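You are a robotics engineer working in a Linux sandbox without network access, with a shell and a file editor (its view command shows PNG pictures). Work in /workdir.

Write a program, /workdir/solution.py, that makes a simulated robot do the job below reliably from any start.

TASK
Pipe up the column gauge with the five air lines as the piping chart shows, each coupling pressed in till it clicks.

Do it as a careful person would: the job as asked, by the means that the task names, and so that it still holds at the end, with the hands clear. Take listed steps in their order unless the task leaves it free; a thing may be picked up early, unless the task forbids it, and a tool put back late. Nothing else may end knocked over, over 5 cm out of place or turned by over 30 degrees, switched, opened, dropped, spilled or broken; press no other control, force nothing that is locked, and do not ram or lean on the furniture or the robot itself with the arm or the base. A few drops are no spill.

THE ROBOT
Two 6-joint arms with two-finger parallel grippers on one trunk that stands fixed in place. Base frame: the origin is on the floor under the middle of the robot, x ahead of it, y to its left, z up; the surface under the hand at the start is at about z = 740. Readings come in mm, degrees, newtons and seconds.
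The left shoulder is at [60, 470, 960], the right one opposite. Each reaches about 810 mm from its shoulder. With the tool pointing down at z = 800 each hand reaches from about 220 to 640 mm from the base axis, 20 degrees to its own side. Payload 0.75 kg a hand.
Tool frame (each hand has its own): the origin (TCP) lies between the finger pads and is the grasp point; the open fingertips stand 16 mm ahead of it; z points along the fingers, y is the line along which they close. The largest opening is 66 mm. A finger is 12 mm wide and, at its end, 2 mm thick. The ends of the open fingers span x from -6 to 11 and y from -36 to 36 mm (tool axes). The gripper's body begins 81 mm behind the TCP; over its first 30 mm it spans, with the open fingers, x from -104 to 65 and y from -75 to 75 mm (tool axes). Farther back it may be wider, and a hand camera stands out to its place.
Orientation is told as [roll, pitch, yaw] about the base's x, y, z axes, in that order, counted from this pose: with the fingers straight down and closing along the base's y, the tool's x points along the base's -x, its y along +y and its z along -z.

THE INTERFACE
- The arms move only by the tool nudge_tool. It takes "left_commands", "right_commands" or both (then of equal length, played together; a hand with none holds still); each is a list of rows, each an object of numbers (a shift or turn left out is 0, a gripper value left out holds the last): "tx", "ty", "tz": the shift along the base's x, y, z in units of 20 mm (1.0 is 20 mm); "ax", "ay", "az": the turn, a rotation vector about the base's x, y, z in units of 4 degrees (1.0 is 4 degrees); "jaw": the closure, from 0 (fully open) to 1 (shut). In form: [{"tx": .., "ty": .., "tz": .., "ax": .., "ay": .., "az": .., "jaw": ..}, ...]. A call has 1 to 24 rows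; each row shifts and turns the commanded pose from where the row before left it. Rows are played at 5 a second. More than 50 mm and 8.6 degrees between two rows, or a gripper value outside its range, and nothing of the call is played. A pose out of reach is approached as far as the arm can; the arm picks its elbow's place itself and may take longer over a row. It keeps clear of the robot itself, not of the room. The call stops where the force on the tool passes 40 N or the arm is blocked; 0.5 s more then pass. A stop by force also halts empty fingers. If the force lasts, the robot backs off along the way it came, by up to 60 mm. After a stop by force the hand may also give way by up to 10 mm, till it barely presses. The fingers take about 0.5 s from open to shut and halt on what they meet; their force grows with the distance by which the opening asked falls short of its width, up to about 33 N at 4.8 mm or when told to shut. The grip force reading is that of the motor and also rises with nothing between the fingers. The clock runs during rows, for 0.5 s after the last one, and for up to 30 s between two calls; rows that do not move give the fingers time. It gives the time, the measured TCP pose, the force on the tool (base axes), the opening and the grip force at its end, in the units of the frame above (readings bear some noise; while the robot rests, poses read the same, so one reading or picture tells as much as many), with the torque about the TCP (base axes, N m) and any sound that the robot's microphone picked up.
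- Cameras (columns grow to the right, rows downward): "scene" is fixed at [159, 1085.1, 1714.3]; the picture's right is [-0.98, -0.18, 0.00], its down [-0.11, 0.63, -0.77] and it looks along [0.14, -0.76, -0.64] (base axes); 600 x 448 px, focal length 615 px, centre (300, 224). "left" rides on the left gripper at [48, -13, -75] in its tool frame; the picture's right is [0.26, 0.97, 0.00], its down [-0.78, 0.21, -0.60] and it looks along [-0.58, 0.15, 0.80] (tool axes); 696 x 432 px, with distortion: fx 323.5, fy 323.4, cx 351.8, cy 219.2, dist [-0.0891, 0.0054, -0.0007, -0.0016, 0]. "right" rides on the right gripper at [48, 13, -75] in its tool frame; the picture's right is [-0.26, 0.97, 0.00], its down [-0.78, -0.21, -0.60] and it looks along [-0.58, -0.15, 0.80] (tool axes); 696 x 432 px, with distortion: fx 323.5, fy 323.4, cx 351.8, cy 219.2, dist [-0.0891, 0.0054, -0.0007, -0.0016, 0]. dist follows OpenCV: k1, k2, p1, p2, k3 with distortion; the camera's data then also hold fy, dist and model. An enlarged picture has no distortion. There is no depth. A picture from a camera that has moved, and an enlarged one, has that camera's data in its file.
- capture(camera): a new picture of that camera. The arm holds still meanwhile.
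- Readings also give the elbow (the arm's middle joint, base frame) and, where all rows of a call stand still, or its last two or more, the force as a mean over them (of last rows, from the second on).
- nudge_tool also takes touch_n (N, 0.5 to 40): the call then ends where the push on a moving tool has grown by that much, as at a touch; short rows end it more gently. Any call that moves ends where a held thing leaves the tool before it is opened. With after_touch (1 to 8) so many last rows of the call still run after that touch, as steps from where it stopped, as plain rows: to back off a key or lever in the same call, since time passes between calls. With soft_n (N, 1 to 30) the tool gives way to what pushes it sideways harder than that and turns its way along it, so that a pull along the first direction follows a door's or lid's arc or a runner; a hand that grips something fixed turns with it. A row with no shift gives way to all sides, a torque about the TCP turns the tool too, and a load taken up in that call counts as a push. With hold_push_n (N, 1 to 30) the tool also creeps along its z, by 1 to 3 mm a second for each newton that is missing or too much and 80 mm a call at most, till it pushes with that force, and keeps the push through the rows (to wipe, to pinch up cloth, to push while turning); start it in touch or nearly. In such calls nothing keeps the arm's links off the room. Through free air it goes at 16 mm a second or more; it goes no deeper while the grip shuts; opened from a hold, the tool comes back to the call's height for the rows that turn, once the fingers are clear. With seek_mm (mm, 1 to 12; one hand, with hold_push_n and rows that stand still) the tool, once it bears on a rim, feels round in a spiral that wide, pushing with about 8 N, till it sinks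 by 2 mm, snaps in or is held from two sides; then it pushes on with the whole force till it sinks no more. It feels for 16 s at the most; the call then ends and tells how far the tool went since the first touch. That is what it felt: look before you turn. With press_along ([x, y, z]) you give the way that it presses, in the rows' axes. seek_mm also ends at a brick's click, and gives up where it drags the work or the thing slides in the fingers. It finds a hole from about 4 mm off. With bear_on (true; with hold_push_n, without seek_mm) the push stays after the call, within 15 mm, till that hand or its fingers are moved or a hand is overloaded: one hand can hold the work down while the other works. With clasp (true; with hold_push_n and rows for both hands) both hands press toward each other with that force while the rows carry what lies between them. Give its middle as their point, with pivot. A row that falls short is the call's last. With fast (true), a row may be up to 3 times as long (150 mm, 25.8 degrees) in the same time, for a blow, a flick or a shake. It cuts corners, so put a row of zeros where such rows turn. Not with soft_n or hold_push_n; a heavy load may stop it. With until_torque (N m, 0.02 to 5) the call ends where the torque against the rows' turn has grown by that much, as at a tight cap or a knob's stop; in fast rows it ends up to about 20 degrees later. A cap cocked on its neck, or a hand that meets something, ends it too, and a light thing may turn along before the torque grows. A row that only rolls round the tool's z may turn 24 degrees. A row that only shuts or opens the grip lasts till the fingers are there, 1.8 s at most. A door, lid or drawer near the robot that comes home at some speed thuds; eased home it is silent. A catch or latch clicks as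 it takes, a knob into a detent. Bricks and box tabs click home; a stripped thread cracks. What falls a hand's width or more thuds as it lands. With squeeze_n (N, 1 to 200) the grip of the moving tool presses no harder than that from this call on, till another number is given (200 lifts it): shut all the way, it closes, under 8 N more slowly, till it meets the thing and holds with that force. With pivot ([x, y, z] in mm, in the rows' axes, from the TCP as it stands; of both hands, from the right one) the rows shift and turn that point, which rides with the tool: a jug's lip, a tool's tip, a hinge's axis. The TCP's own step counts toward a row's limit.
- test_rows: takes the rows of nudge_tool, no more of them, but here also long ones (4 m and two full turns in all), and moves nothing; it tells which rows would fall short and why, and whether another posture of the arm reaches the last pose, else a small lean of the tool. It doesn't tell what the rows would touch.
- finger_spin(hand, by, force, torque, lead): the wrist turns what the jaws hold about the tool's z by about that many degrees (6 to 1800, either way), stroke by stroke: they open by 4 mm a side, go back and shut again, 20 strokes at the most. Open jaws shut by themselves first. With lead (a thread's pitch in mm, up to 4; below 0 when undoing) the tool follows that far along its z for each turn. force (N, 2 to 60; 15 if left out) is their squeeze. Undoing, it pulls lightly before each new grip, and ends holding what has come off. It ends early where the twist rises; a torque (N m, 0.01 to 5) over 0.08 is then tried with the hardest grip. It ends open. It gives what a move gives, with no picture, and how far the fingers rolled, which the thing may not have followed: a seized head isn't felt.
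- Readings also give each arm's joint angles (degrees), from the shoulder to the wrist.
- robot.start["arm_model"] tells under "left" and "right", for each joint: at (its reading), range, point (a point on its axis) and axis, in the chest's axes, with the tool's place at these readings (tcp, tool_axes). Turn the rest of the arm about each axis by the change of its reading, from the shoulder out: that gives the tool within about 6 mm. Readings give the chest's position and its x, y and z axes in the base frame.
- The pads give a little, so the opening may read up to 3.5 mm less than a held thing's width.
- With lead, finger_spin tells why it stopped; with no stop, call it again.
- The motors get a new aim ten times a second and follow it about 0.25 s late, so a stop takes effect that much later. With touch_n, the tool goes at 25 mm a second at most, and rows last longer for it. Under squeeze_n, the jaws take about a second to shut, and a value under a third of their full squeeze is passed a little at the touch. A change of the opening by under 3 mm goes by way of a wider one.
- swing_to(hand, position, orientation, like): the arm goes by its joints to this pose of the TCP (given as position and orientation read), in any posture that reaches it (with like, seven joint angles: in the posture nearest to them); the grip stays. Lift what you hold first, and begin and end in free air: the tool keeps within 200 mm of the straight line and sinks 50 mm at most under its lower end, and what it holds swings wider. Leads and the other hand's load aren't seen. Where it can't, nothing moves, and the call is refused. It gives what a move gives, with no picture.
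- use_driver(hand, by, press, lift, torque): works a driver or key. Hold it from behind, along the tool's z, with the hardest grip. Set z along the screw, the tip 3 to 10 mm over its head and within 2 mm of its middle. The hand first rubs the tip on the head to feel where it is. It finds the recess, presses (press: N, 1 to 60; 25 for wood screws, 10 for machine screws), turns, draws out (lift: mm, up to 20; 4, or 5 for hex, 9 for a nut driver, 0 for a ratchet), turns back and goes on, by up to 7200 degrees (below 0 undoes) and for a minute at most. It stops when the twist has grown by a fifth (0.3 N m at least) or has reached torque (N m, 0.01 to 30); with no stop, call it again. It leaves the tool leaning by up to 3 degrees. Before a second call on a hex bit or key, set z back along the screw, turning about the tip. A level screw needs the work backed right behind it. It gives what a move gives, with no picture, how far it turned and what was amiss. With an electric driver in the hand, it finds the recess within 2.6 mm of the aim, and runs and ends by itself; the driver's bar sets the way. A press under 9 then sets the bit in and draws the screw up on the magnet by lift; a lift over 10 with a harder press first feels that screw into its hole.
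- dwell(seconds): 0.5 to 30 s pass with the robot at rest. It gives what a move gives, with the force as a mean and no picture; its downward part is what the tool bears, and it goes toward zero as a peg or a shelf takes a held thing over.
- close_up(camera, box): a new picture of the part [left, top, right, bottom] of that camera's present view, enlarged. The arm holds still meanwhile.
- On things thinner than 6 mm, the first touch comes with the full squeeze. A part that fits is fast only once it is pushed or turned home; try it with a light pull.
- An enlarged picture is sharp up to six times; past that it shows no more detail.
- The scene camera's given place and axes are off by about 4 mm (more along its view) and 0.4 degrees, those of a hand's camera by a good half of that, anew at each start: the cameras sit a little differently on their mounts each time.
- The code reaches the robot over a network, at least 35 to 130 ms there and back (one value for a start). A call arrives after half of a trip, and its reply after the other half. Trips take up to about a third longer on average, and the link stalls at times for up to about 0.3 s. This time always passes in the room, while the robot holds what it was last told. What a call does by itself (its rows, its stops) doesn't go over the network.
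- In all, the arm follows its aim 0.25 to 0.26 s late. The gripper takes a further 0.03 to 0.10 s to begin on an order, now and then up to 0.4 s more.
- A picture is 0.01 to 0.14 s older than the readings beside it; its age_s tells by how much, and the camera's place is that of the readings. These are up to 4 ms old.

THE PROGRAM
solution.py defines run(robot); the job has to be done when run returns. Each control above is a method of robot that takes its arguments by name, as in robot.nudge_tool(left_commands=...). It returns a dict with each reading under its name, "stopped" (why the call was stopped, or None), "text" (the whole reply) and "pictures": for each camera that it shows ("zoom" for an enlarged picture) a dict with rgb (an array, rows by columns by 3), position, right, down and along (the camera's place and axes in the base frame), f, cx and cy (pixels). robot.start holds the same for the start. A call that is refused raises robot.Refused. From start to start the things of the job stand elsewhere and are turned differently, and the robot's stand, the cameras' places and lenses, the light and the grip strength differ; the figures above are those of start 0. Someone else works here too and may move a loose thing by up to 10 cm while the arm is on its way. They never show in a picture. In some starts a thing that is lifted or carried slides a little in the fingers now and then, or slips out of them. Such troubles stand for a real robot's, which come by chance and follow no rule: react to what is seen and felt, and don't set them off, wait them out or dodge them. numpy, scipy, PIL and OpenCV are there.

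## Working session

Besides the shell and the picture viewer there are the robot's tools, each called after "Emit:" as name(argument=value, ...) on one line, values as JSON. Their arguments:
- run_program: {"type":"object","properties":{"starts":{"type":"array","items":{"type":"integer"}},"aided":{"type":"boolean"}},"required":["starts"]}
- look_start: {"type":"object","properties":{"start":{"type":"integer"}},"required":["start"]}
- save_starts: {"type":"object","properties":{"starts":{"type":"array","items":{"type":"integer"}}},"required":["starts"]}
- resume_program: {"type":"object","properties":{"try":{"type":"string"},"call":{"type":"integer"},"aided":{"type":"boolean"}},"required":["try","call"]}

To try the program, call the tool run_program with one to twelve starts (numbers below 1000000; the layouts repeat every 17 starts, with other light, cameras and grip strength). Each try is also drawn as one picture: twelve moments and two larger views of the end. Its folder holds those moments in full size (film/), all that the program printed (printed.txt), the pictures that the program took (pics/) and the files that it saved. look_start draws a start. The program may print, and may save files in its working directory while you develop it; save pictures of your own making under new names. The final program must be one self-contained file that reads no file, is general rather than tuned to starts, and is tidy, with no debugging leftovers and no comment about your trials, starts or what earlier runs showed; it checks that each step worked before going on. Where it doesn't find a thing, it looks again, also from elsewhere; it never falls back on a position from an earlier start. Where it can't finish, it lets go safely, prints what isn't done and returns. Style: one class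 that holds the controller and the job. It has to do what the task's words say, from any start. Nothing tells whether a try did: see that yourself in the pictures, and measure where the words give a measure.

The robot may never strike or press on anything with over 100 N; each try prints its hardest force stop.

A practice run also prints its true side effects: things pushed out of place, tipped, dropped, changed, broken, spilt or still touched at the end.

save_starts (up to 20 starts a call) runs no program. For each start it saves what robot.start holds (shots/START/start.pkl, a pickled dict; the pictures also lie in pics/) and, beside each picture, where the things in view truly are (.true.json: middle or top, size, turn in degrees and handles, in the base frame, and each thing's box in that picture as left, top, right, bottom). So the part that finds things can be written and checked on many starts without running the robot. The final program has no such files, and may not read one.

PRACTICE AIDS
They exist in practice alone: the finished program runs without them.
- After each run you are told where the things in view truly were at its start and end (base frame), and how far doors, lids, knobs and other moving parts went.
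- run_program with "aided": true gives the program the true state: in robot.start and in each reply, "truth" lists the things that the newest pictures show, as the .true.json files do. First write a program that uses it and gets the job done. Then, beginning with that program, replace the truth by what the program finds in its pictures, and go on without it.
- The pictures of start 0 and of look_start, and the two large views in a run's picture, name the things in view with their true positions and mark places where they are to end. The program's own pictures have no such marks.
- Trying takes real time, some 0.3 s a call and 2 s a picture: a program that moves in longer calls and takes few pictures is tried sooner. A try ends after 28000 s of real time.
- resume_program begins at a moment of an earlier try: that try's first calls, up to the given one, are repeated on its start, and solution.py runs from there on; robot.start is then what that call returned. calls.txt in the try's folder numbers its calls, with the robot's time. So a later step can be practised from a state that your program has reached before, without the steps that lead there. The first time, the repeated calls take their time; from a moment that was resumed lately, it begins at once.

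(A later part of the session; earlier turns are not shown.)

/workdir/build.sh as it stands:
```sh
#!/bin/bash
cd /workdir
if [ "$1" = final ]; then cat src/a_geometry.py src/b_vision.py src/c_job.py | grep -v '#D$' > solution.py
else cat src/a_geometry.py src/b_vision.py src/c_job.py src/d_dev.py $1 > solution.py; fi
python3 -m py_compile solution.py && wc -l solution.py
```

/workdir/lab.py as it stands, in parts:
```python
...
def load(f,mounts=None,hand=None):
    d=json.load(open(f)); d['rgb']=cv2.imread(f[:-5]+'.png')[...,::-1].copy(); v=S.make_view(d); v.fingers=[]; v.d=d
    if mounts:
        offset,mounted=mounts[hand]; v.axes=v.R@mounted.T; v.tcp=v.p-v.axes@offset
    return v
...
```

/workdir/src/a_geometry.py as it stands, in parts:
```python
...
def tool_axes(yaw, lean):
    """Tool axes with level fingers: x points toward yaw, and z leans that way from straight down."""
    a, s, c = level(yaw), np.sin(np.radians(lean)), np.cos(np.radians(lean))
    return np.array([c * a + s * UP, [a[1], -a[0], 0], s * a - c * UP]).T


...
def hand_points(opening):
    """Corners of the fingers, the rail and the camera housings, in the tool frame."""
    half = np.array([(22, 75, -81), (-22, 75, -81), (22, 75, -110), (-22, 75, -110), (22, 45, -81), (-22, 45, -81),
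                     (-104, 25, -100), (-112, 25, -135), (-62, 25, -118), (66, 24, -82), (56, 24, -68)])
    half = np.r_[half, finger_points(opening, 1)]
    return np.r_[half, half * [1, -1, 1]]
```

```bash
cd /workdir && sed -n 330,600p src/c_job.py; cat src/d_dev.py; cat x/e2.py x/e3.py; cat lab.py; cat k.py
```

```text
                grip = self.plan_grip(hand, spot, yaw, (lean,))
                if grip and not grip.skew:
                    total = (cost + abs(twist) / 10 + grip.cost + self.readiness(spot, yaw, free, plugs)
                             + 8 * min(clutter(self.strands, end.colour, spot, yaw, 20), 6))
                    best = min(best, (total, SimpleNamespace(p=spot, yaw=yaw)), key=lambda pair: pair[0])
        return best

    def tether(self, colour):
        """The seated end of a line and how far from it the other end may be carried, or None."""
        for port in CHART[colour]:
            if port in self.seated:
                return self.port(port) + 30 * UP, LINE_LENGTH[colour] - 50
        return None

    def choose(self):
        """The next step: plug a coupling if one lies well, else move one to a better place."""
        plugs = {(hand, port): self.plan_plug(hand, port) for hand in SIDE for port in PORTS}
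        ends = [end for ends in self.loose.values() for end in ends]
        steps = []
        for end in ends:
            end.cost = 15 * min(end.clutter, 4) + 30 * self.misses_at(end) + 120 * max(0.55 - end.score, 0)
            free = self.free_ports(end.colour)
            far = next((other for other in self.loose[end.colour] if other is not end), None)
            for hand in SIDE:
                grip = self.plan_grip(hand, end.p, end.yaw)
                for port in free:
                    if not grip or not plugs[hand, port]:
                        continue
                    cost, drag = 0, None
                    if len(free) == 2:
                        far_port = free[1 - free.index(port)]
                        cost, drag = self.plan_drag(hand, far, port, far_port, plugs) if far else (60, None)
                        cost += 25 * bool(far and (end.p - far.p) @ (self.port(port) - self.port(far_port)) < 0)
                    rank = 8 * [p for p in PORT_ORDER if p not in self.seated].index(port)
                    cost += end.cost + grip.cost + 0.5 * plugs[hand, port].cost + 15 * sum(miss[0] == port for miss in self.missed_ports)
                    steps.append(SimpleNamespace(cost=cost, rank=rank, hand=hand, end=end, grip=grip, port=port, plug=plugs[hand, port], drag=drag))
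        if not any(step.cost < 60 for step in steps):
            for end in ends:
                for hand in SIDE:
                    grip = self.plan_grip(hand, end.p, end.yaw, (GRIP_LEAN, 18, 0))
                    if grip:
                        cost, spot = self.plan_lay_down(hand, end, grip.lean, plugs)
                        steps.append(SimpleNamespace(cost=50 + 0.7 * end.cost + grip.cost + 0.5 * cost, rank=0, hand=hand, end=end, grip=grip, port=None, spot=spot))
        dbg_steps(self, steps)  #D
        return min((step for step in steps if step.cost < np.inf), key=lambda step: step.cost + step.rank, default=None)

    # ------------------------------------------------------------------------------------------ handling

    def locate_lying(self, hand, colour, centre, reach):
        """The pose of the coupling of this colour that lies within reach of a place, from close by, or None."""
        view = self.picture_of(hand, centre + (reach + 22) * STAR[[0, 1, 3, 4]])
        top = top_view(view, centre[2])
        found = [end for end in find_couplings(top, colour) if norm(end.p - centre) < reach + 20]
        if not found:
            dbg_top(self, top, found, save=True)  #D
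            return None
        end = max(found, key=lambda end: end.score - 0.003 * norm(end.p - centre))
        poses = [(end.p + depth * unit(end.p - view.p), np.array([level(yaw + 90), UP, level(yaw)]).T)
                 for depth in (-10, -5, 0, 5, 10) for yaw in end.yaw + np.array([-4, 0, 4])]
        fit = fit_coupling(view, poses, 3)
        dbg("   lying %.2f fit %.2f" % (end.score, fit.share), end.p - centre, fit.p - end.p, wrap(bearing(fit.R[:, 2]) - end.yaw), "clutter %.2f" % clutter(find_strands(top), colour, end.p, end.yaw))  #D
        if fit.share > 0.5:
            end.p, end.yaw = fit.p, bearing(fit.R[:, 2])
        return end if fit.share > 0.5 or end.score > 0.5 else None

    def pick(self, hand, end, grip):
        """Grip a lying coupling and lift it. True if it is held."""
        lean, yaw = grip.lean, end.yaw + grip.skew
        over = grip_point(end.p, yaw, lean)
        if not self.travel(hand, over + (CARRY_Z - over[2] - 20) * UP, yaw, lean, opening=FULL_OPENING):
            return False
        for reach, heights in ((45, (35, 22)), (14, (12, 6))):
            end = self.locate_lying(hand, end.colour, end.p, reach)
            grip = end and self.plan_grip(hand, end.p, end.yaw, (lean,))
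            if not grip:
                return False
            tcp, axes = grip_point(end.p, end.yaw + grip.skew, lean), tool_axes(end.yaw + grip.skew, lean)
            if abs(wrap(end.yaw - yaw)) > 25 and not self.travel(hand, tcp + 90 * UP, end.yaw + grip.skew, lean):
                return False
            yaw = end.yaw
            if reach > 20:
                self.move(hand, tcp + 55 * UP, axes, opening=PICK_OPENING)
            if not self.come_down(hand, tcp, axes, heights, within=0.08 * heights[-1] + 0.6):
                return False
        for touch in (6, 11):
            self.move(hand, tcp - 5 * UP, axes, step=5, touch_n=touch)
            dbg("   touch", self.pose(hand)[0] - tcp, self.reading["stopped"] is not None, self.reading[hand + "_contact_force"])  #D
            if self.pose(hand)[0][2] < tcp[2] + 3:
                break
        if self.pose(hand)[0][2] > tcp[2] + 7:
            return False
        self.set_fingers(hand, 0)
        dbg("   width", self.opening(hand))  #D
        return self.holds(hand) and self.rise(hand, step=15) and self.holds(hand)

    def lay_down(self, hand, spot, lean, tether):
        tcp = grip_point(spot.p, spot.yaw, lean)
        if self.travel(hand, tcp + (CARRY_Z - tcp[2]) * UP, spot.yaw, lean, tether, step=30):
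            self.move(hand, tcp + 25 * UP, tool_axes(spot.yaw, lean), step=20)
            self.move(hand, tcp - 10 * UP, step=5, touch_n=6)

    def measure_held(self, hand):
        """See how the coupling sits in the fingers. False if it can't be pressed in like that."""
        tcp, axes = self.pose(hand)
        nominal = turn([0, 90 - GRIP_LEAN, 0])
        middle = np.array([0, 0, 11.6])
        view = self.picture_of(hand, tcp + np.r_[middle + 31 * nominal[:, 2] + 9 * STAR, middle - 4 * nominal[:, 2] + 7 * STAR] @ axes.T)
        poses = []
        for swivel in range(-18, 19, 6):
            R = view.axes @ nominal @ turn([0, swivel, 0])
            poses += [(view.tcp + view.axes @ [0, 0, z] + GRIP_BACK * R[:, 2], R) for z in (6, 9.5, 13)]
        fit = fit_coupling(view, poses, 7)
        self.held = (fit.p - view.tcp) @ view.axes, view.axes.T @ fit.R
        dbg("   held %.2f" % fit.share, self.held[0], turn_of(self.held[1]))  #D
        return fit.share > 0.4 and norm(turn_of(nominal.T @ self.held[1])) < 18

    def nose(self):
        """The tip of the held coupling, in the tool frame."""
        return self.held[0] + HALF_LENGTH * self.held[1][:, 2]

    def locate_port(self, hand, place, leaning, span):
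        """Look at a port's nut. Gives where the nose has to go and how the camera sees level things lean, or None."""
        tcp, axes = self.pose(hand)
        points = place - 3 * UP + (10 + span) * STAR
        if span < 8:
            points = np.r_[points, tcp + axes @ self.held[0] + 5 * STAR]
        view = self.picture_of(hand, points)
        if span < 8:
            before = view.tcp + view.axes @ self.held[0], view.axes @ self.held[1]
            fit = fit_outline(view, coupling_outline, before, (1, 1, 1, 2, 2, 0.01))
            dbg("   drift %.2f" % fit.share, (fit.p - before[0]) @ view.axes, turn_of(before[1].T @ fit.R))  #D
            if fit.share > 0.45:
                self.held = (fit.p - view.tcp) @ view.axes, view.axes.T @ fit.R
            elif not self.measure_held(hand):
                return None
        nut = fit_nut(view, place, leaning @ self.row_axes, span)
        dbg("   nut %.2f" % nut.share, nut.p - place, turn_of(nut.R))  #D
        if nut.share < 0.55 or norm(nut.p - place) > 1.3 * span + 5:
            return None
        leaning = nut.R @ self.row_axes.T
        tip = view.tcp + view.axes @ self.nose()
        return tip + (nut.p - tip) @ leaning, leaning

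    def aim(self, hand, place, leaning):
        """The tool's pose with the nose's tip at a place and the coupling upright."""
        axes = self.pose(hand)[1]
        axes = turn(np.degrees(np.cross(axes @ self.held[1][:, 2], -leaning[:, 2]))) @ axes
        return place - axes @ self.nose(), axes

    def plug(self, hand, port, plan, tether):
        """Carry the held coupling to a port, coming from the front, and press it in. True once it has clicked."""
        place, leaning = self.port(port), np.eye(3)
        front = -self.row_axes[:, 0]
        if not (self.travel(hand, place + plan.ahead * front + 80 * UP, plan.yaw, GRIP_LEAN - 90, tether, step=30)
                and self.holds(hand) and self.measure_held(hand)):
            return False
        back, aside = level(plan.yaw), level(plan.yaw + 90)
        for offset in ((32, 16, 24), (32, -16, 24), (15, 0, 30)):
            if not self.move(hand, *self.aim(hand, place + np.array([back, aside, UP]).T @ offset, leaning), step=25, rest=2):
                return False
            seen = self.locate_port(hand, place, leaning, 17)
            if seen:
                break
        else:
            return False
        dbg("   port off", seen[0] - place)  #D
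        for push in (18, 22, 22):
            place, leaning = seen
            if not self.come_down(hand, *self.aim(hand, place, leaning), (18, 11), within=2.5) or not self.holds(hand):
                return False
            seen = self.locate_port(hand, place, leaning, 5) or seen
            tcp, axes = self.aim(hand, *seen)
            self.come_down(hand, tcp, axes, (7, 4))
            if self.press(hand, push, tcp):
                return True
            self.move(hand, tcp + 15 * UP, step=8)
            if not (self.holds(hand) and self.measure_held(hand)):
                break
        return False

    def press(self, hand, push, mouth):
        """Press the coupling straight down, feeling for the socket, till it clicks."""
        self.clicked = False
        down = {hand + "_commands": [{}] * 3, "press_along": [0, 0, -1]}
        self.call("nudge_tool", **down, hold_push_n=push, seek_mm=4)
        dbg("   press", self.clicked, self.pose(hand)[0] - mouth, self.reading[hand + "_contact_force"], self.reading.get("the %s tool went since the first touch" % hand), (self.reading["stopped"] or "")[28:90])  #D
        if not self.clicked and self.pose(hand)[0][2] < mouth[2] - 4:
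            self.call("nudge_tool", **{**down, hand + "_commands": [{}] * 8}, hold_push_n=push + 4)
            dbg("   press on", self.clicked, self.pose(hand)[0] - mouth, self.reading[hand + "_contact_force"])  #D
        return self.clicked

    def let_go(self, hand):
        """Open the fingers and draw them back along their length, out from under any hose."""
        self.set_fingers(hand, 30)
        axes = self.pose(hand)[1]
        self.shift(hand, -45 * axes[:, 2], step=15)
        self.shift(hand, -45 * axes[:, 2], step=25)
        self.rise(hand)

    def put_back(self, hand, end):
        """Lay a coupling that couldn't be plugged on the table again."""
        self.rise(hand, TABLE_Z + 115)
        ahead = self.from_row(self.pose(hand)[0])[0]
        self.shift(hand, -self.row_axes[:, 0] * max(ahead + 100, 0), step=25)
        if self.holds(hand):
            plugs = {(h, port): self.plan_plug(h, port) for h in SIDE for port in CHART[end.colour]}
            spot = self.plan_lay_down(hand, end, GRIP_LEAN, plugs)[1] or end
            self.lay_down(hand, spot, GRIP_LEAN, self.tether(end.colour))

    def carry_out(self, step):
        hand, end, tether = step.hand, step.end, self.tether(step.end.colour)
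        self.park("left" if hand == "right" else "right")
        if not self.pick(hand, end, step.grip):
            dbg("  PICK FAILED")  #D
            self.missed_grips.append((end.colour, end.p))
        elif step.port is None:
            self.lay_down(hand, step.spot, step.grip.lean, tether)
        else:
            if step.drag:
                self.travel(hand, step.drag.p, step.drag.yaw, 0, step=25)
            if self.holds(hand) and self.plug(hand, step.port, step.plug, tether):
                self.seated[step.port] = end.colour
            else:
                dbg("  PLUG FAILED", self.opening(hand))  #D
                dbg_scene(self, self.port(step.port))  #D
                self.missed_ports.append((step.port, hand, step.plug.yaw))
                self.put_back(hand, end)
        self.let_go(hand)

    # ------------------------------------------------------------------------------------------ the job

    def run(self):
        if self.find_ports():
            fruitless = 0
            while len(self.seated) < len(PORTS) and fruitless < 4:
                done = len(self.seated)
                self.survey(fruitless)
                step = self.choose()
                if step:
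                    self.carry_out(step)
                fruitless = 0 if len(self.seated) > done else fruitless + 1
        for hand in SIDE:
            self.park(hand)
        for colour in filter(self.free_ports, CHART):
            print(f"Not done: the {colour} line is not in port {' or '.join(self.free_ports(colour))}.")


def run(robot):
    GaugePiper(robot).run()


# ---- development only ----
import pickle, time, traceback
np.set_printoptions(precision=1, suppress=True, linewidth=200)
DEV = SimpleNamespace(n=0, pic=0, truth={}, me=None, tops=[], t0=time.time(), states=[])
def dbg(*a):
    with open('log.txt', 'a') as f: print(*[('%.1f' % x if isinstance(x, float) else x) for x in a], file=f)
def dbg_call(me, name, args, reply):
    DEV.n += 1; DEV.me = me
    if reply.get('truth') is not None and name in ('close_up', 'capture'): DEV.seen = reply['truth']; DEV.all = getattr(DEV, 'all', []) + reply['truth']
    s = reply.get('stopped')
    if s and 'touch_n' not in args and 'seek_mm' not in args: dbg('   STOP call', DEV.n, s[:110])
    if 'out of reach' in reply.get('text', ''): dbg('   REACH call', DEV.n, [l for l in reply['text'].split('\n') if 'out of reach' in l][0][:120])
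    if reply.get('heard') and 'hold_push_n' not in args: dbg('   HEARD call', DEV.n, reply['heard'])
def dbg_fit(view, fit):
    pixels, good = fit.pixels, fit.good
    if getattr(view, 'im', None) is None: view.im = view.rgb[..., ::-1].copy()
    for u, g in zip(pixels, good): cv2.circle(view.im, (int(np.clip(u[0], -99, 999) * 16), int(np.clip(u[1], -99, 999) * 16)), 14, (0, 255, 0) if g else (0, 0, 255), -1, cv2.LINE_AA, 4)
    cv2.putText(view.im, str(DEV.n), (5, 22), 0, .7, (255, 0, 255), 2)
    cv2.imwrite('fit%03d.jpg' % DEV.n, view.im)
def dbg_top(me, top, found, save=False):
    if save: cv2.imwrite('lost%03d.jpg' % DEV.n, top.rgb[::-1, ::-1, ::-1])
    else: DEV.tops.append(top)
def dbg_survey(me):
    lo = me.row_origin[:2] + [-330, -600]; im = np.zeros((400, 1240, 3), np.float32); best = np.full(im.shape[:2], 1e9)
    X, Y = np.meshgrid(np.arange(400) + lo[0], np.arange(1240) + lo[1], indexing='ij')
    for t in DEV.tops:
        a = sample(t.rgb, np.dstack([Y - t.corner[1], X - t.corner[0]])); d = np.hypot(X - t.eye[0] - 150, Y - t.eye[1]) + 1e9 * (cv2.erode(a.sum(2), np.ones((3, 3))) < 1)
        im[d < best] = a[d < best]; best = np.minimum(best, d)
    DEV.tops = []; im = im[::-1, ::-1, ::-1].astype(np.uint8).copy(); px = lambda p: (int(1239 - p[1] + lo[1]), int(399 - p[0] + lo[0])); out = []
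    for c, ends in me.loose.items():
        for e in ends:
            cv2.line(im, px(e.p + 24 * level(e.yaw)), px(e.p + 45 * level(e.yaw)), (255, 0, 255), 1); cv2.putText(im, '%s%.1f/%.1f' % (c[:3], e.score, e.clutter), px(e.p + [-22, 30, 0]), 0, .4, (255, 0, 255), 1)
            T = [t['centre'] for t in getattr(DEV, 'all', []) if t['name'] == c + ' coupling']
            out.append('%s(%.0f,%.0f,%.0f s%.2f c%.1f%s)' % (c[:3], *e.p[:2], e.yaw, e.score, e.clutter, ' e%.0f' % min(norm(e.p - t) for t in T) if T else ''))
    DEV.all = []
    cv2.putText(im, str(DEV.n), (5, 22), 0, .7, (255, 0, 255), 2); cv2.imwrite('map%03d.jpg' % DEV.n, im)
    dbg('SURVEY call', DEV.n, 't=%.0f real %.0f' % (me.reading['clock'], time.time() - DEV.t0), *out)
    pickle.dump({k: v for k, v in me.__dict__.items() if k not in ('robot', 'reading')}, open('state%03d.pkl' % DEV.n, 'wb'))
def dbg_steps(me, steps):
    for s in sorted(steps, key=lambda s: s.cost + s.rank)[:1]:
        dbg('STEP', s.hand, s.end.colour, s.end.p[:2], '->', s.port or (s.spot and (s.spot.p[:2], round(s.spot.yaw))), 'cost', float(s.cost), 'rank', s.rank, 'lean', s.grip.lean, 'skew', s.grip.skew,
            *(('az', float(wrap(s.plug.yaw - 180)), 'ahead', s.plug.ahead, 'drag', s.drag and s.drag.p[:2]) if s.port else ()))
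def dbg_scene(me, X, half=130):
    v = DEV.scene; u = project(v, X); w = min(v.f[0] * half / ((X - v.p) @ v.R[:, 2]), 299); h = w * 448 / 600; u = np.clip(u, [w, h], [600 - w, 448 - h])
    r = me.call('close_up', camera='scene', box=[float(b) for b in (u[0] - w, u[1] - h, u[0] + w, u[1] + h)]); cv2.imwrite('scene%03d.jpg' % DEV.n, r['pictures']['zoom']['rgb'][..., ::-1])
def run(robot):
    DEV.scene = make_view(robot.start['pictures']['scene'])
    me = GaugePiper(robot)
    try:
        me.run()
        me.survey()
        dbg('RESULT', len(me.seated), 'misses', len(me.missed_grips), len(me.missed_ports)); print('RESULT', len(me.seated), 'misses', len(me.missed_grips), len(me.missed_ports))
    except Exception: dbg(traceback.format_exc()); print(traceback.format_exc())

STIFF = np.array([200, 240, 160, 90, 90, 30.0])
LOG = []
def give(self, hand, point, force):
    tcp, axes = self.pose(hand)
    S, E, W = shoulder(hand), np.array(self.reading[hand + "_elbow"]), tcp - 199.7 * axes[:, 2]
    n = unit(np.cross(UP, W - S))
    A = np.array([UP, n, n, unit(W - E), unit(np.cross(W - E, axes[:, 2])), axes[:, 2]]); O = np.array([S, S, E, W, W, W])
    dq = np.cross(A, point - O) @ force / 1000 / STIFF
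    return dq @ np.cross(A, tcp - O), np.degrees(dq @ A)
def true_of(me, hand, near):
    tcp, axes = me.pose(hand)
    v = me.picture_of(hand, tcp + axes @ [0, 0, 22] + 25 * STAR); cv2.imwrite('t%03d.jpg' % DEV.n, v.rgb[..., ::-1])
    T = [t for t in DEV.seen if t['name'].endswith(' coupling')]
    if T:
        t = min(T, key=lambda t: norm(t['centre'] - near)); dbg('   true', t['centre'], t.get('tilt'))
def press(self, hand, push, mouth):
    self.clicked = False
    key = hand + "_commands"
    self.call("nudge_tool", **{key: [{}] * 3}); base = np.array(self.reading[hand + "_mean force"]); dbg('   base', base)
    self.call("nudge_tool", **{key: [{}] * 3}, press_along=[0, 0, -1], hold_push_n=9, seek_mm=4)
    dbg("   seek", self.clicked, self.pose(hand)[0] - mouth, self.reading[hand + "_contact_force"], self.reading.get("the %s tool went since the first touch" % hand), (self.reading["stopped"] or "")[28:90])
    true_of(self, hand, mouth)
    self.call("nudge_tool", **{key: [{}] * 3})
    series = [(None, self.reading)]; R0 = self.pose(hand)[1]
    for k in range(12):
        F = np.array(self.reading[hand + "_mean force"]); tcp, axes = self.pose(hand)
        dbg('     ', k, 'p', tcp - mouth, 'r', turn_of(axes @ R0.T), 'F', F, 'T', np.array(self.reading[hand + '_ft_torque']) * 100, self.clicked)
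        if self.clicked: break
        want = np.array([0, 0, min(F[2] + 4, 26)]) + base * [0.5, 0.5, 0]
        d, r = give(self, hand, tcp + axes @ self.nose(), -0.8 * (want - F))
        s = min(1, 8 / norm(d)); row = dict(zip(("tx", "ty", "tz", "ax", "ay", "az"), (s * np.r_[d / 20, r / 4]).tolist()))
        self.call("nudge_tool", **{key: [row, {}, {}, {}]}); series.append((row, self.reading))
        if self.reading['stopped']: break
    LOG.append((hand, [(a, {k: v for k, v in b.items() if k not in ('pictures', 'truth')}) for a, b in series])); pickle.dump(LOG, open('press.pkl', 'wb'))
    true_of(self, hand, mouth)
    tot = -np.sum([list(a.values()) for a, _ in series[1:]], 0) if len(series) > 1 else None
    if tot is not None:
        F = np.array(self.reading[hand + "_contact_force"]); d, r = give(self, hand, self.pose(hand)[0], F - base)
        self.call("nudge_tool", **{key: [dict(zip(("tx", "ty", "tz", "ax", "ay", "az"), (np.r_[d / 20, r / 4] / 2).tolist()))] * 2 + [{}] * 2})
        dbg('   eased', self.pose(hand)[0] - mouth, self.reading[hand + "_mean force"])
    if len(LOG) >= 4: raise SystemError
    return self.clicked
GaugePiper.press = press

def run(robot):
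    me = GaugePiper(robot); out = []; rng = np.random.default_rng(0)
    me.park('left'); me.travel('right', np.array([380, -150, 900.]), 180, 0)
    p0, R0 = me.pose('right'); t = time.time()
    while len(out) < 900 and time.time() - t < 400:
        c = np.array([rng.uniform(200, 420), rng.uniform(-330, 200), 747]); yaw = rng.uniform(-180, 180); lean = rng.choice([0, 33, 33, -57])
        if lean < 0: yaw = 180 + rng.uniform(-60, 60); c[2] = rng.uniform(820, 880); c[0] += 100
        tcp, R = grip_point(c, yaw, lean), tool_axes(yaw, lean)
        if not posture('right', tcp, R) or (tcp + hand_points(25) @ R.T)[:, 0].min() > 270: continue
        ps = posture('right', tcp, R); s0 = posture('right', p0, R0).spin
        best = None
        for sw in (wrap(yaw - 180), wrap(yaw - 180) - np.copysign(360, wrap(yaw - 180))):
            path = [(p0, tool_axes(180 + sw * k / 4, 0)) for k in range(1, 5)] + [(p0 + (tcp + 60 * UP - p0) * k / 4, tool_axes(yaw, lean * k / 4)) for k in range(1, 5)] + [(tcp, R)]
            fine = [(p0, tool_axes(180 + sw * k / 12, 0)) for k in range(13)] + path[4:]
            cost = me.route_cost('right', fine, None)
            if best is None or cost < best[0]: best = cost, path
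        if best[0] > 150: continue
        rows = [dict(zip(("tx", "ty", "tz", "ax", "ay", "az"), np.r_[(q - p) / 20, turn_of(S @ Q.T) / 4].tolist())) for (p, Q), (q, S) in zip([(p0, R0)] + best[1], best[1])]
        r = robot.test_rows(right_commands=rows); out.append((tcp, yaw, lean, {k: v for k, v in r.items() if k != 'pictures'}))
    pickle.dump(out, open('probe.pkl', 'wb')); print(len(out))
import solution as S, numpy as np, pickle, json, glob, cv2, re, os
from types import SimpleNamespace as NS
S.dbg_fit=lambda *a:0
def views(run):
    """call number -> lazy view"""
    calls=[int(l.split()[0]) for l in open(run+'/calls.txt') if 'close_up' in l]
    fs=sorted(glob.glob(run+'/pics/*zoom.json'),key=lambda f:int(os.path.basename(f).split('_')[0]))
    return dict(zip(calls,fs))
def load(f,mounts=None,hand=None):
    d=json.load(open(f)); d['rgb']=cv2.imread(f[:-5]+'.png')[...,::-1].copy(); v=S.make_view(d); v.fingers=[]; v.d=d
    if mounts:
        offset,mounted=mounts[hand]; v.axes=v.R@mounted.T; v.tcp=v.p-v.axes@offset
    return v
def state(run,k=0): return pickle.load(open(sorted(glob.glob(run+'/state*.pkl'))[k],'rb'))
def fits(run):
    """(kind, hand, call, logline) for each fit picture, in order"""
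    ns=sorted(int(f[-7:-4]) for f in glob.glob(run+'/fit*.jpg')); out=[]; hand=None; i=0; prev=None
    for l in open(run+'/log.txt'):
        w=l.split()
        if not w: continue
        if w[0]=='STEP': hand=w[1]
        if w[0] in('lying','held','drift','nut') and l.startswith('   '):
            if w[0]=='nut' and prev=='drift': out.append(('nut2',hand,ns[i-1],l))
            elif w[0]=='nut' and prev=='held' and len(out)>1 and out[-2][0]=='drift': out.append(('nut2',hand,ns[i-2],l))
            elif i<len(ns): out.append((w[0],hand,ns[i],l)); i+=1
            prev=w[0]
    return out
def draw(v,outline,fit):
    im=v.rgb[...,::-1].copy(); _,px,_,_=S.edge_points(v,outline,fit.p,fit.R)
    for u in px: cv2.circle(im,(int(u[0]*16),int(u[1]*16)),12,(0,0,255),-1,cv2.LINE_AA,4)
    return im
from lab import *
from mont import mont
import time,sys
ims=[];maps=[]
for run in sorted(glob.glob('runs/016_start*')):
    st=state(run); V=views(run); n=int(sorted(glob.glob(run+'/state*.pkl'))[0][-7:-4]); tops=[]; t=time.time()
    for k,c in enumerate([c for c in V if c<=n][-8:]):
        hand='left' if k%4<2 else 'right'; v=load(V[c],st['mount'],hand); e=st['camera_error'][hand]; off,mt=st['mount'][hand]
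        v.tcp=v.tcp+e[3:]; v.R=S.turn(e[:3])@v.R; v.axes=v.R@mt.T; v.p=v.tcp+v.axes@off; v.fingers=[v.tcp+S.finger_points(0,s)@v.axes.T for s in(1,-1)]
        tops.append(S.top_view(v,747))
    found=[[e for c in S.CHART for e in S.find_couplings(t_,c)] for t_ in tops]
    W=S.join_tops(tops,st['row_origin'][:2]+[-320,-600],(290,1240),list(S.CHART))
    loose={}
    for t_,f in zip(tops,found):
        for e in f: e.p[:2]+=t_.shift
    for c in S.CHART:
        loose[c]=[max([e for f in found for e in f if e.colour==c and S.norm(e.p-o.p)<22],key=lambda e:e.score) for o in st['loose'][c]]
    X=S.find_crossings(W,loose)
    print(run[-2:],[tuple(t_.shift.tolist()) for t_ in tops],'%.1f'%(time.time()-t))
    im=W.rgb.astype(np.uint8)
    for c in X:
        q=c.p-W.corner; I=cv2.resize(cv2.getRectSubPix(im,(64,40),(float(q[1]),float(q[0])))[::-1,::-1,::-1],None,fx=3,fy=3,interpolation=cv2.INTER_CUBIC)
        cv2.putText(I,'%s %s>%s %.1f'%(run[-2:],c.upper[:3],c.lower[:3],c.score),(2,13),0,.5,(255,0,255),1); ims.append(I)
    im=im.copy(); 
    for c,P in W.courses.items(): im[tuple(P[::4].T)]=(255,255,255)
    maps.append(im[::-1,::-1,::-1])
mont(ims,'v/m.jpg',7,1); mont(maps[:4],'v/m2.jpg',1,1)
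```

```bash
cd /workdir && python3 - <<'E'
import pickle, numpy as np, collections
np.set_printoptions(precision=1,suppress=True,linewidth=200)
D=pickle.load(open('runs/017_start5/probe.pkl','rb'))
print(len(D)); print(D[0][3].keys())
c=collections.Counter()
import re
for tcp,yaw,lean,r in D:
    t=re.sub(r'[-\d.]+','#',r['text'])
    c[t[:400]]+=1
for k,v in c.most_common(12): print(v,repr(k)); print()
E
```

```text
900
dict_keys(['stopped', 'text', 'every row is in reach', 'truth'])
650 'every row is in reach'

152 "right hand would fall short: row # (row #: the arm would meet the robot's body; short by # mm and # degrees; no clear posture reaches the last pose from here; it does with the tool turned by [#, #, #] degrees about the base axes)"

67 "right hand would fall short: row #, # (row #: the arm would meet the robot's body; short by # mm and # degrees; no clear posture reaches the last pose from here)"

21 "right hand would fall short: row #, # (row #: the arm would meet the robot's body; short by # mm and # degrees; no clear posture reaches the last pose from here; it does with the tool turned by [#, #, #] degrees about the base axes)"

8 "right hand would fall short: row # (row #: the arm would meet the robot's body; short by # mm and # degrees; no clear posture reaches the last pose from here)"

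2 "right hand would fall short: row # (row #: the arm would meet the robot's body; short by # mm and # degrees; another posture of the arm reaches the last pose)"
```

```bash
cd /workdir && ./build.sh >/dev/null && python3 - <<'E'
import pickle, numpy as np, solution as S, re
import matplotlib
E
python3 - <<'E'
import sys; sys.path.insert(0,'/workdir')
import pickle, numpy as np, solution as S, re, cv2
np.set_printoptions(precision=1,suppress=True,linewidth=200)
D=pickle.load(open('/workdir/runs/017_start5/probe.pkl','rb'))
rows=[]
for tcp,yaw,lean,r in D:
    R=S.tool_axes(yaw,lean); P=tcp+S.hand_points(25)@R.T; w=tcp-199.7*R[:,2]
    bad='short' in r['text']
    rows.append((bad,P,w,tcp,yaw,lean))
bad=np.array([r[0] for r in rows])
# try simple models: min over points of distance from a capsule/box
best=[]
for X0 in range(120,260,5):
  for Y0 in range(0,300,20):
    for W0 in range(140,300,10):
      pred=np.array([ (np.hypot(np.maximum(r[1][:,0],0),np.maximum(np.abs(r[1][:,1])-Y0,0)).min()<X0) or (np.hypot(max(r[2][0],0),max(abs(r[2][1])-Y0,0))<W0) for r in rows[::2]])
      b=bad[::2]
      best.append(((b&~pred).sum()*5+(~b&pred).sum(),(b&~pred).sum(),(~b&pred).sum(),X0,Y0,W0))
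best.sort(); print(best[:8])
im=np.full((700,1000,3),255,np.uint8)
for b,P,w,tcp,yaw,lean in rows:
    k=np.argmin(P[:,0]); c=(0,0,255) if b else (0,160,0)
    cv2.circle(im,(int(500-P[k,1]*1.0),int(330-P[k,0])),2,c,-1)
    cv2.circle(im,(int(500-w[1]*1.0),int(690-w[0]*0.8)),2,c,-1)
cv2.imwrite('/workdir/v/m.png',im)
E
```

```text
[(np.int64(58), np.int64(1), np.int64(53), 180, 280, 140), (np.int64(63), np.int64(1), np.int64(58), 180, 280, 150), (np.int64(65), np.int64(4), np.int64(45), 175, 280, 140), (np.int64(67), np.int64(3), np.int64(52), 180, 260, 140), (np.int64(69), np.int64(1), np.int64(64), 180, 280, 160), (np.int64(69), np.int64(6), np.int64(39), 175, 200, 140), (np.int64(70), np.int64(4), np.int64(50), 175, 280, 150), (np.int64(70), np.int64(5), np.int64(45), 175, 260, 140)]Traceback (most recent call last):
  File "<stdin>", line 2, in <module>
ModuleNotFoundError: No module named 'matplotlib'
```

View /workdir/v/m.png

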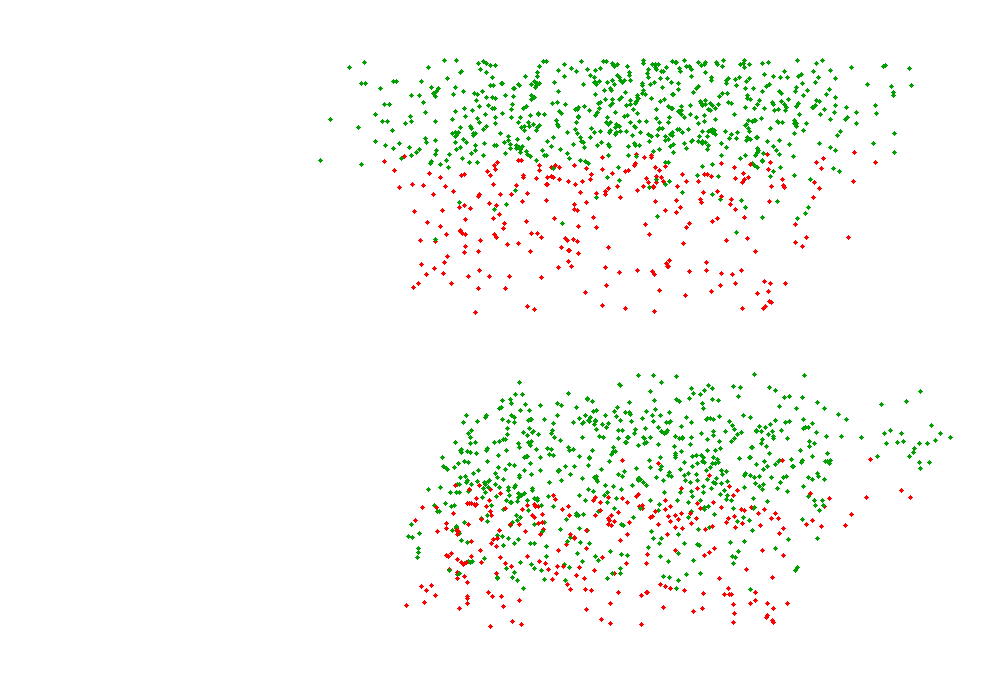

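```bash
cd /workdir && python3 - <<'E'
import sys; sys.path.insert(0,'/workdir')
import pickle, numpy as np, solution as S, re, cv2
np.set_printoptions(precision=0,suppress=True,linewidth=200)
D=pickle.load(open('/workdir/runs/017_start5/probe.pkl','rb'))
out=[]
for tcp,yaw,lean,r in D:
    R=S.tool_axes(yaw,lean); P=tcp+S.hand_points(25)@R.T; w=tcp-199.7*R[:,2]
    k=P[:,0].argmin(); bad='short' in r['text']
    out.append((bad,P[k],k%len(P)//1,yaw,lean,tcp))
print('bad with largest x'); 
for o in sorted([o for o in out if o[0]],key=lambda o:-o[1][0])[:10]: print(o[1],S.hand_points(25)[o[2]],round(o[3]),o[4],o[5])
print('good with smallest x'); 
for o in sorted([o for o in out if not o[0]],key=lambda o:o[1][0])[:14]: print(o[1],S.hand_points(25)[o[2]],round(o[3]),o[4],o[5])
E
grep -h -B3 -A3 "body" runs/016_start*/log.txt | head -30
```

```text
bad with largest x
[ 178. -355.  837.] [ 22. -75. -81.] 130 33 [ 219. -287.  757.]
[ 176. -268.  837.] [ 22. -75. -81.] 131 33 [ 216. -200.  757.]
[ 175. -137.  837.] [ 22.  75. -81.] -131 33 [ 215. -205.  757.]
[ 174. -152.  837.] [ 22. -75. -81.] 94 33 [ 247. -121.  757.]
[174.  96. 837.] [ 22. -75. -81.] 95 33 [246. 128. 757.]
[ 173. -144.  837.] [ 22. -75. -81.] 130 33 [213. -76. 757.]
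[ 173. -151.  837.] [ 22. -75. -81.] 107 33 [ 237. -105.  757.]
[ 172. -102.  837.] [ 22. -75. -81.] 93 33 [246. -73. 757.]
[ 172. -324.  837.] [ -22.  -75. -110.] 80 33 [ 259. -260.  757.]
[170. -21. 837.] [ -22.   75. -110.] -74 33 [263. -76. 757.]
good with smallest x
[ 90.  64. 891.] [-112.  -25. -135.] 2 0 [203.  43. 756.]
[  98. -236.  891.] [-112.  -25. -135.] 6 0 [ 212. -249.  756.]
[107. -63. 891.] [-112.   25. -135.] -20 0 [221. -77. 756.]
[ 112. -297.  891.] [-112.   25. -135.] -24 0 [ 224. -319.  756.]
[ 113. -262.  891.] [-112.   25. -135.] -8 0 [ 227. -253.  756.]
[ 113. -157.  891.] [-112.   25. -135.] -4 0 [ 227. -140.  756.]
[ 116. -306.  891.] [-112.  -25. -135.] 8 0 [ 231. -315.  756.]
[121.   5. 891.] [-112.  -25. -135.] 4 0 [234. -11. 756.]
[ 122. -308.  891.] [-112.  -25. -135.] 5 0 [ 236. -323.  756.]
[ 123. -246.  891.] [-112.   25. -135.] -5 0 [ 237. -231.  756.]
[126.  -7. 891.] [-112.   25. -135.] -28 0 [236. -37. 756.]
[128.  41. 891.] [-112.  -25. -135.] 1 0 [240.  17. 756.]
[ 128. -278.  891.] [-112.   25. -135.] -32 0 [ 237. -315.  756.]
[ 130. -242.  891.] [-112.  -25. -135.] 34 0 [ 236. -200.  756.]
SURVEY call 15 t=7 real 25 bla(381,460,71 s1.00 c0.0 e13) bla(337,121,-86 s0.99 c0.0 e13) blu(308,-361,-96 s0.96 c0.2 e16) blu(339,0,85 s0.95 c0.2 e16) yel(480,255,86 s0.99 c0.3 e12) yel(446,-307,-93 s0.96 c0.2 e14) red(363,24,5 s0.94 c0.2 e18) red(389,-252,-102 s0.88 c0.5 e13) gre(428,-208,-67 s0.99 c0.2 e14) gre(444,328,84 s0.94 c0.2 e11)
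STEP right red [363.4  24.5] -> 2 cost 3.5 rank 8 lean 33 skew 0 az 0.3 ahead 130 drag None
   lying 1.00 fit 0.79 [-14.5   4.1   0. ] [ 0.6  1.2 -9. ] -1.4 clutter 0.12
   REACH call 20 right hand out of reach, approached as far as the arm can: row 1 (row 1: the arm would meet the robot's body; short by 5
   REACH call 21 right hand out of reach, approached as far as the arm can: row 1 (row 1: the arm would meet the robot's body; short by 1
   REACH call 22 right hand out of reach, approached as far as the arm can: row 1 (row 1: the arm would meet the robot's body; short by 1
   REACH call 23 right hand out of reach, approached as far as the arm can: row 1 (row 1: the arm would meet the robot's body; short by 1
   REACH call 24 right hand out of reach, approached as far as the arm can: row 1 (row 1: the arm would meet the robot's body; short by 1
   REACH call 25 right hand out of reach, approached as far as the arm can: row 1 (row 1: the arm would meet the robot's body; short by 1
   down miss [  2.3   2.1 -25.9] 3
   lying 1.00 fit 0.66 [-3.   3.3  0. ] [ 0.5 -0.1  1.6] -1.0 clutter 0.03
   REACH call 27 right hand out of reach, approached as far as the arm can: row 1 (row 1: the arm would meet the robot's body; short by 1
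   REACH call 28 right hand out of reach, approached as far as the arm can: row 1 (row 1: the arm would meet the robot's body; short by 1
   REACH call 29 right hand out of reach, approached as far as the arm can: row 1 (row 1: the arm would meet the robot's body; short by 2
   REACH call 30 right hand out of reach, approached as far as the arm can: row 1 (row 1: the arm would meet the robot's body; short by 2
   REACH call 31 right hand out of reach, approached as far as the arm can: row 1 (row 1: the arm would meet the robot's body; short by 2
   REACH call 32 right hand out of reach, approached as far as the arm can: row 1 (row 1: the arm would meet the robot's body; short by 2
   down miss [ -0.1   5.3 -39.9] 3
  PICK FAILED
SURVEY call 47 t=40 real 74 bla(333,129,-84 s1.00 c0.0 e9) bla(377,466,70 s1.00 c0.0 e8) blu(341,2,85 s1.00 c0.2 e19) blu(310,-359,-96 s0.99 c0.1 e19) yel(473,261,86 s0.99 c0.4 e8) yel(446,-305,-93 s0.97 c0.1 e14) red(390,-250,-102 s0.88 c0.4 e14) red(365,34,9 s0.97 c0.1 e19) gre(428,-205,-68 s0.96 c0.1 e14) gre(439,333,84 s0.84 c0.2 e7)
```

```bash
cd /workdir && grep -hE "seek|^ +[0-9]+ p|eased|port off|STEP" runs/016_start1/log.txt runs/016_start3/log.txt | cut -c1-170 | head -70; ls runs | tail -12; grep -h "port off" runs/016_start*/log.txt | tr '\n' ' '
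```

```text
STEP left yellow [473.6 313.3] -> 1 cost 0.8 rank 24 lean 33 skew 0 az 0.0 ahead 130 drag None
STEP left yellow [296.4 295.9] -> 1 cost 16.9 rank 24 lean 33 skew 0 az 15.0 ahead 130 drag None
   port off [ -9.8 -22.    6.8]
   seek True [ -0.8  -0.3 -15.7] [-2.6, 2.6, 3.0] [-0.3, 0.5, -7.1] : it sank and bears again, or is held from two sides; the comm
      0 p [ -0.8  -0.2 -15.6] r [0. 0. 0.] F [-2.3  1.7  2.1] T [ 0.  7. -6.] True
STEP right yellow [ 400.4 -240.1] -> RING cost 0.9 rank 24 lean 33 skew 0 az -5.0 ahead 130 drag None
   port off [-17.6   2.3  -6.3]
   seek True [  2.4   0.2 -13.8] [-2.7, -1.8, 3.3] [1.5, 0.7, -7.3] ): it sank and bears again, or is held from two sides; the com
      0 p [  2.4   0.2 -13.8] r [0. 0. 0.] F [-2.7 -1.6  1.9] T [-4. 17. -3.] True
STEP left black [343.5 170.4] -> A cost 1.2 rank 40 lean 33 skew 0 az 15.0 ahead 130 drag None
   port off [ -6.8 -20.5  -0.2]
   seek True [ -2.5  -1.6 -13.6] [-2.1, 0.1, 3.3] [-1.1, 0.2, -5.4] : it sank and bears again, or is held from two sides; the comm
      0 p [ -2.6  -1.6 -13.6] r [0. 0. 0.] F [-1.5 -0.5  2.3] T [-4.  9.  2.] True
STEP left green [341.8 448.4] -> 3 cost 47.0 rank 0 lean 33 skew 0 az 0.0 ahead 130 drag None
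   port off [-12.3 -18.6   5.5]
   seek False [ 8.9  1.1 -6.4] [-2.6, 3.2, 3.4] [8.3, 1.8, -8.4] : it sank and bears again, or is held from two sides; the comm
      0 p [ 8.9  1.1 -6.3] r [0. 0. 0.] F [-1.1  1.8  0.2] T [-1. -3. -2.] False
      1 p [ 8.6  1.1 -6.5] r [ 0.  -0.3  0.1] F [ 2.6 -3.6  3.5] T [-5. -9. -4.] False
      2 p [ 8.6  1.1 -6.5] r [ 0.  -0.2  0.1] F [-0.9  2.3  5.6] T [-1. -9. -6.] False
      3 p [ 8.6  1.  -6.6] r [-0.  -0.3  0. ] F [ 0.6 -1.5  7.3] T [ 4. -5. 13.] False
      4 p [ 8.9  0.9 -6.6] r [ 0.2  0.  -0.3] F [-1.1  1.9 11. ] T [ 11. -11.   7.] False
      5 p [ 8.9  0.7 -6.8] r [ 0.1 -0.2 -0.3] F [-0.8  1.1 15.1] T [ -2. -12. -11.] False
      6 p [ 8.9  0.7 -6.8] r [-0.  -0.2 -0.2] F [ 1.6 -1.7 17. ] T [  5. -15.   7.] False
      7 p [ 8.8  0.4 -6.8] r [ 0.3 -0.2 -0.6] F [ 0.   0.5 20.2] T [  4. -26.   4.] False
      8 p [ 8.9  0.2 -6.9] r [ 0.4 -0.3 -0.6] F [-2.1  3.9 23.3] T [  3. -20.  -1.] False
      9 p [ 8.9  0.3 -7. ] r [ 0.3 -0.3 -0.6] F [-0.3  1.4 26.1] T [  3. -22.   1.] False
      10 p [ 9.   0.4 -7.2] r [ 0.3 -0.3 -0.6] F [-0.2  1.  26. ] T [-11. -14.  -9.] False
      11 p [ 9.   0.4 -7.3] r [ 0.3 -0.3 -0.6] F [-0.3  1.1 26.1] T [-11. -14.  -6.] False
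   eased [11.4 -2.8 -0.3] [-1.39, 2.65, -0.37]
STEP right red [ 389.9 -238.3] -> BORE cost 25.0 rank 16 lean 33 skew 0 az -15.5 ahead 130 drag [ 340.5 -446.5]
   port off [-0.1  9.2 -3. ]
   seek False [-0.9 -0.  -9.5] [-4.7, -1.8, 1.5] [-0.5, 0.1, -7.1] ): it sank and bears again, or is held from two sides; the com
      0 p [-0.9 -0.  -9.4] r [0. 0. 0.] F [-4.1 -1.2  2.8] T [ 1. 17. -1.] False
      1 p [-0.9 -0.1 -9.5] r [0. 0. 0.] F [0.7 0.6 4.2] T [ 0. -2. -8.] False
      2 p [-1.1 -0.1 -9.6] r [-0.  -0.2  0.3] F [1.7 0.9 7.4] T [ 0. -4.  0.] False
      3 p [-1.  -0.2 -9.9] r [-0.   0.   0.5] F [3.  1.1 9.5] T [-10. -26.  -5.] False
      4 p [-1.  -0.2 -9.9] r [-0.1  0.1  0.5] F [ 2.5  0.9 10.8] T [ -3. -26.  -4.] False
      5 p [ -1.   -0.3 -10.7] r [-0.   0.2  0.4] F [ 3.1  0.6 13.6] T [ -9. -29. -10.] False
      6 p [ -0.9  -0.4 -14.6] r [0.1 0.3 0.6] F [ 6.   1.9 11.4] T [ -5. -25.  -6.] True
   eased [ -0.8  -0.2 -14.1] [-0.56, 0.03, -0.26]
STEP right red [ 351.4 -120. ] -> 2 cost 0.3 rank 8 lean 33 skew 0 az -0.5 ahead 130 drag None
   port off [-6.2  9.9 -2.3]
   seek False [ 0.4 -0.  -8.8] [-1.2, 0.3, 0.1] [0.3, 0.3, -6.8] ): it sank and bears again, or is held from two sides; the com
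      0 p [ 0.4 -0.  -8.8] r [0. 0. 0.] F [-0.3  0.2  0.6] T [-2.  8. -8.] False
      1 p [ 0.4 -0.1 -8.9] r [ 0.   0.1 -0. ] F [-0.2  0.1  3.7] T [  2. -12.   0.] False
      2 p [ 0.4 -0.1 -8.9] r [ 0.1  0.1 -0. ] F [2.9 1.8 6. ] T [  3. -14.  -3.] False
      3 p [ 0.5 -0.1 -9. ] r [-0.   0.1  0.1] F [1.9 0.8 9.2] T [ -2. -28.  -1.] False
      4 p [ 0.5 -0.1 -9.3] r [-0.1  0.1  0.3] F [ 0.6  0.9 11.2] T [  0. -12.  -4.] False
      5 p [  0.9   0.1 -10. ] r [-0.   0.2  0.3] F [ 3.1  1.9 13.1] T [  0. -29.  -6.] False
      6 p [  0.4  -0.4 -14.2] r [-0.   0.5  0.5] F [ 6.   3.1 13. ] T [  4. -34.   1.] True
   eased [  0.4  -0.3 -13.9] [-3.24, -2.85, -1.74]
STEP right yellow [ 496.4 -441.1] -> RING cost 17.4 rank 16 lean 33 skew 0 az -20.5 ahead 130 drag [ 374.8 -526.8]
   port off [ 0.4  9.  -3.6]
   seek True [ -0.4   0.1 -12. ] [-1.5, -0.2, 2.5] [0.2, 0.0, -5.1] ): it sank and bears again, or is held from two sides; the com
      0 p [ -0.4   0.1 -11.9] r [0. 0. 0.] F [-1.  -0.3  0.8] T [5. 5. 9.] True
STEP right yellow [455.4 -38.7] -> 1 cost 7.2 rank 8 lean 33 skew 0 az -0.5 ahead 130 drag None
   port off [-5.7  9.3 -1.2]
   seek False [  1.3  -0.  -12.8] [-2.0, -1.6, 2.4] [-0.5, -0.2, -7.1] ): it sank and bears again, or is held from two sides; the com
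      0 p [  1.3  -0.  -12.7] r [0. 0. 0.] F [-1.5 -2.1  1.6] T [-7. -4.  4.] False
      1 p [  1.3  -0.  -12.7] r [-0.3  0.   0.2] F [1.2 0.4 3.9] T [ -3. -13.   6.] False
      2 p [  1.1  -0.1 -12.9] r [-0.4 -0.1  0.2] F [1.4 1.3 6.9] T [ -3. -23.  -5.] False
      3 p [  1.2  -0.2 -13.1] r [-0.1 -0.1  0.1] F [-1.3 -0.4  8. ] T [-6. -6. -4.] False
      4 p [  1.   -0.  -13.6] r [-0.2 -0.1  0.3] F [ 1.1 -0.3 10.6] T [ -2. -20.  -2.] False
      5 p [  0.8  -0.3 -16.4] r [-0.3  0.2  0.4] F [ 2.9  2.  11.4] T [  3. -20.  -8.] True
   eased [  1.5   0.1 -16. ] [-6.15, -6.35, -1.46]
014_start0
014_start4
015_start4
016_start0
016_start1
016_start2
016_start3
016_start4
016_start5
016_start8
016_start9
017_start5
   port off [ 6.7  4.3 -2.6]    port off [ 8.5 -3.6 -2.7]    port off [ 6.4  5.  -3.6]    port off [ 8.5 -2.5 -1.7]    port off [ -9.8 -22.    6.8]    port off [-17.6   2.3  -6.3]    port off [ -6.8 -20.5  -0.2]    port off [-12.3 -18.6   5.5]    port off [ 15.1   2.9 -19.8]    port off [-7.3 -1.3 -6.9]    port off [ -0.8  -2.4 -11.7]    port off [-0.1  9.2 -3. ]    port off [-6.2  9.9 -2.3]    port off [ 0.4  9.  -3.6]    port off [-5.7  9.3 -1.2]    port off [15.  13.9 -3.1]    port off [ 15.2 -12.5  -3.3]    port off [19.3 13.4 -4.4]    port off [13.9 14.3 -2.6]    port off [-8.4  5.9  2.6]    port off [-8.6  5.5  3.8]    port off [-7.8  7.4  2.8]    port off [-14.9 -16.5   6.2]    port off [-6.3 -8.7  0.4]    port off [-6.1 -9.4  3.4]    port off [-2.7  7.6 -0.4]    port off [-1.5  7.8 -0.4]    port off [-8.6  6.1 -0.9]    port off [-7.8  5.4 -5.6]    port off [ -0.7 -10.    2.3]    port off [-3.   7.2 -3.4] 
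```

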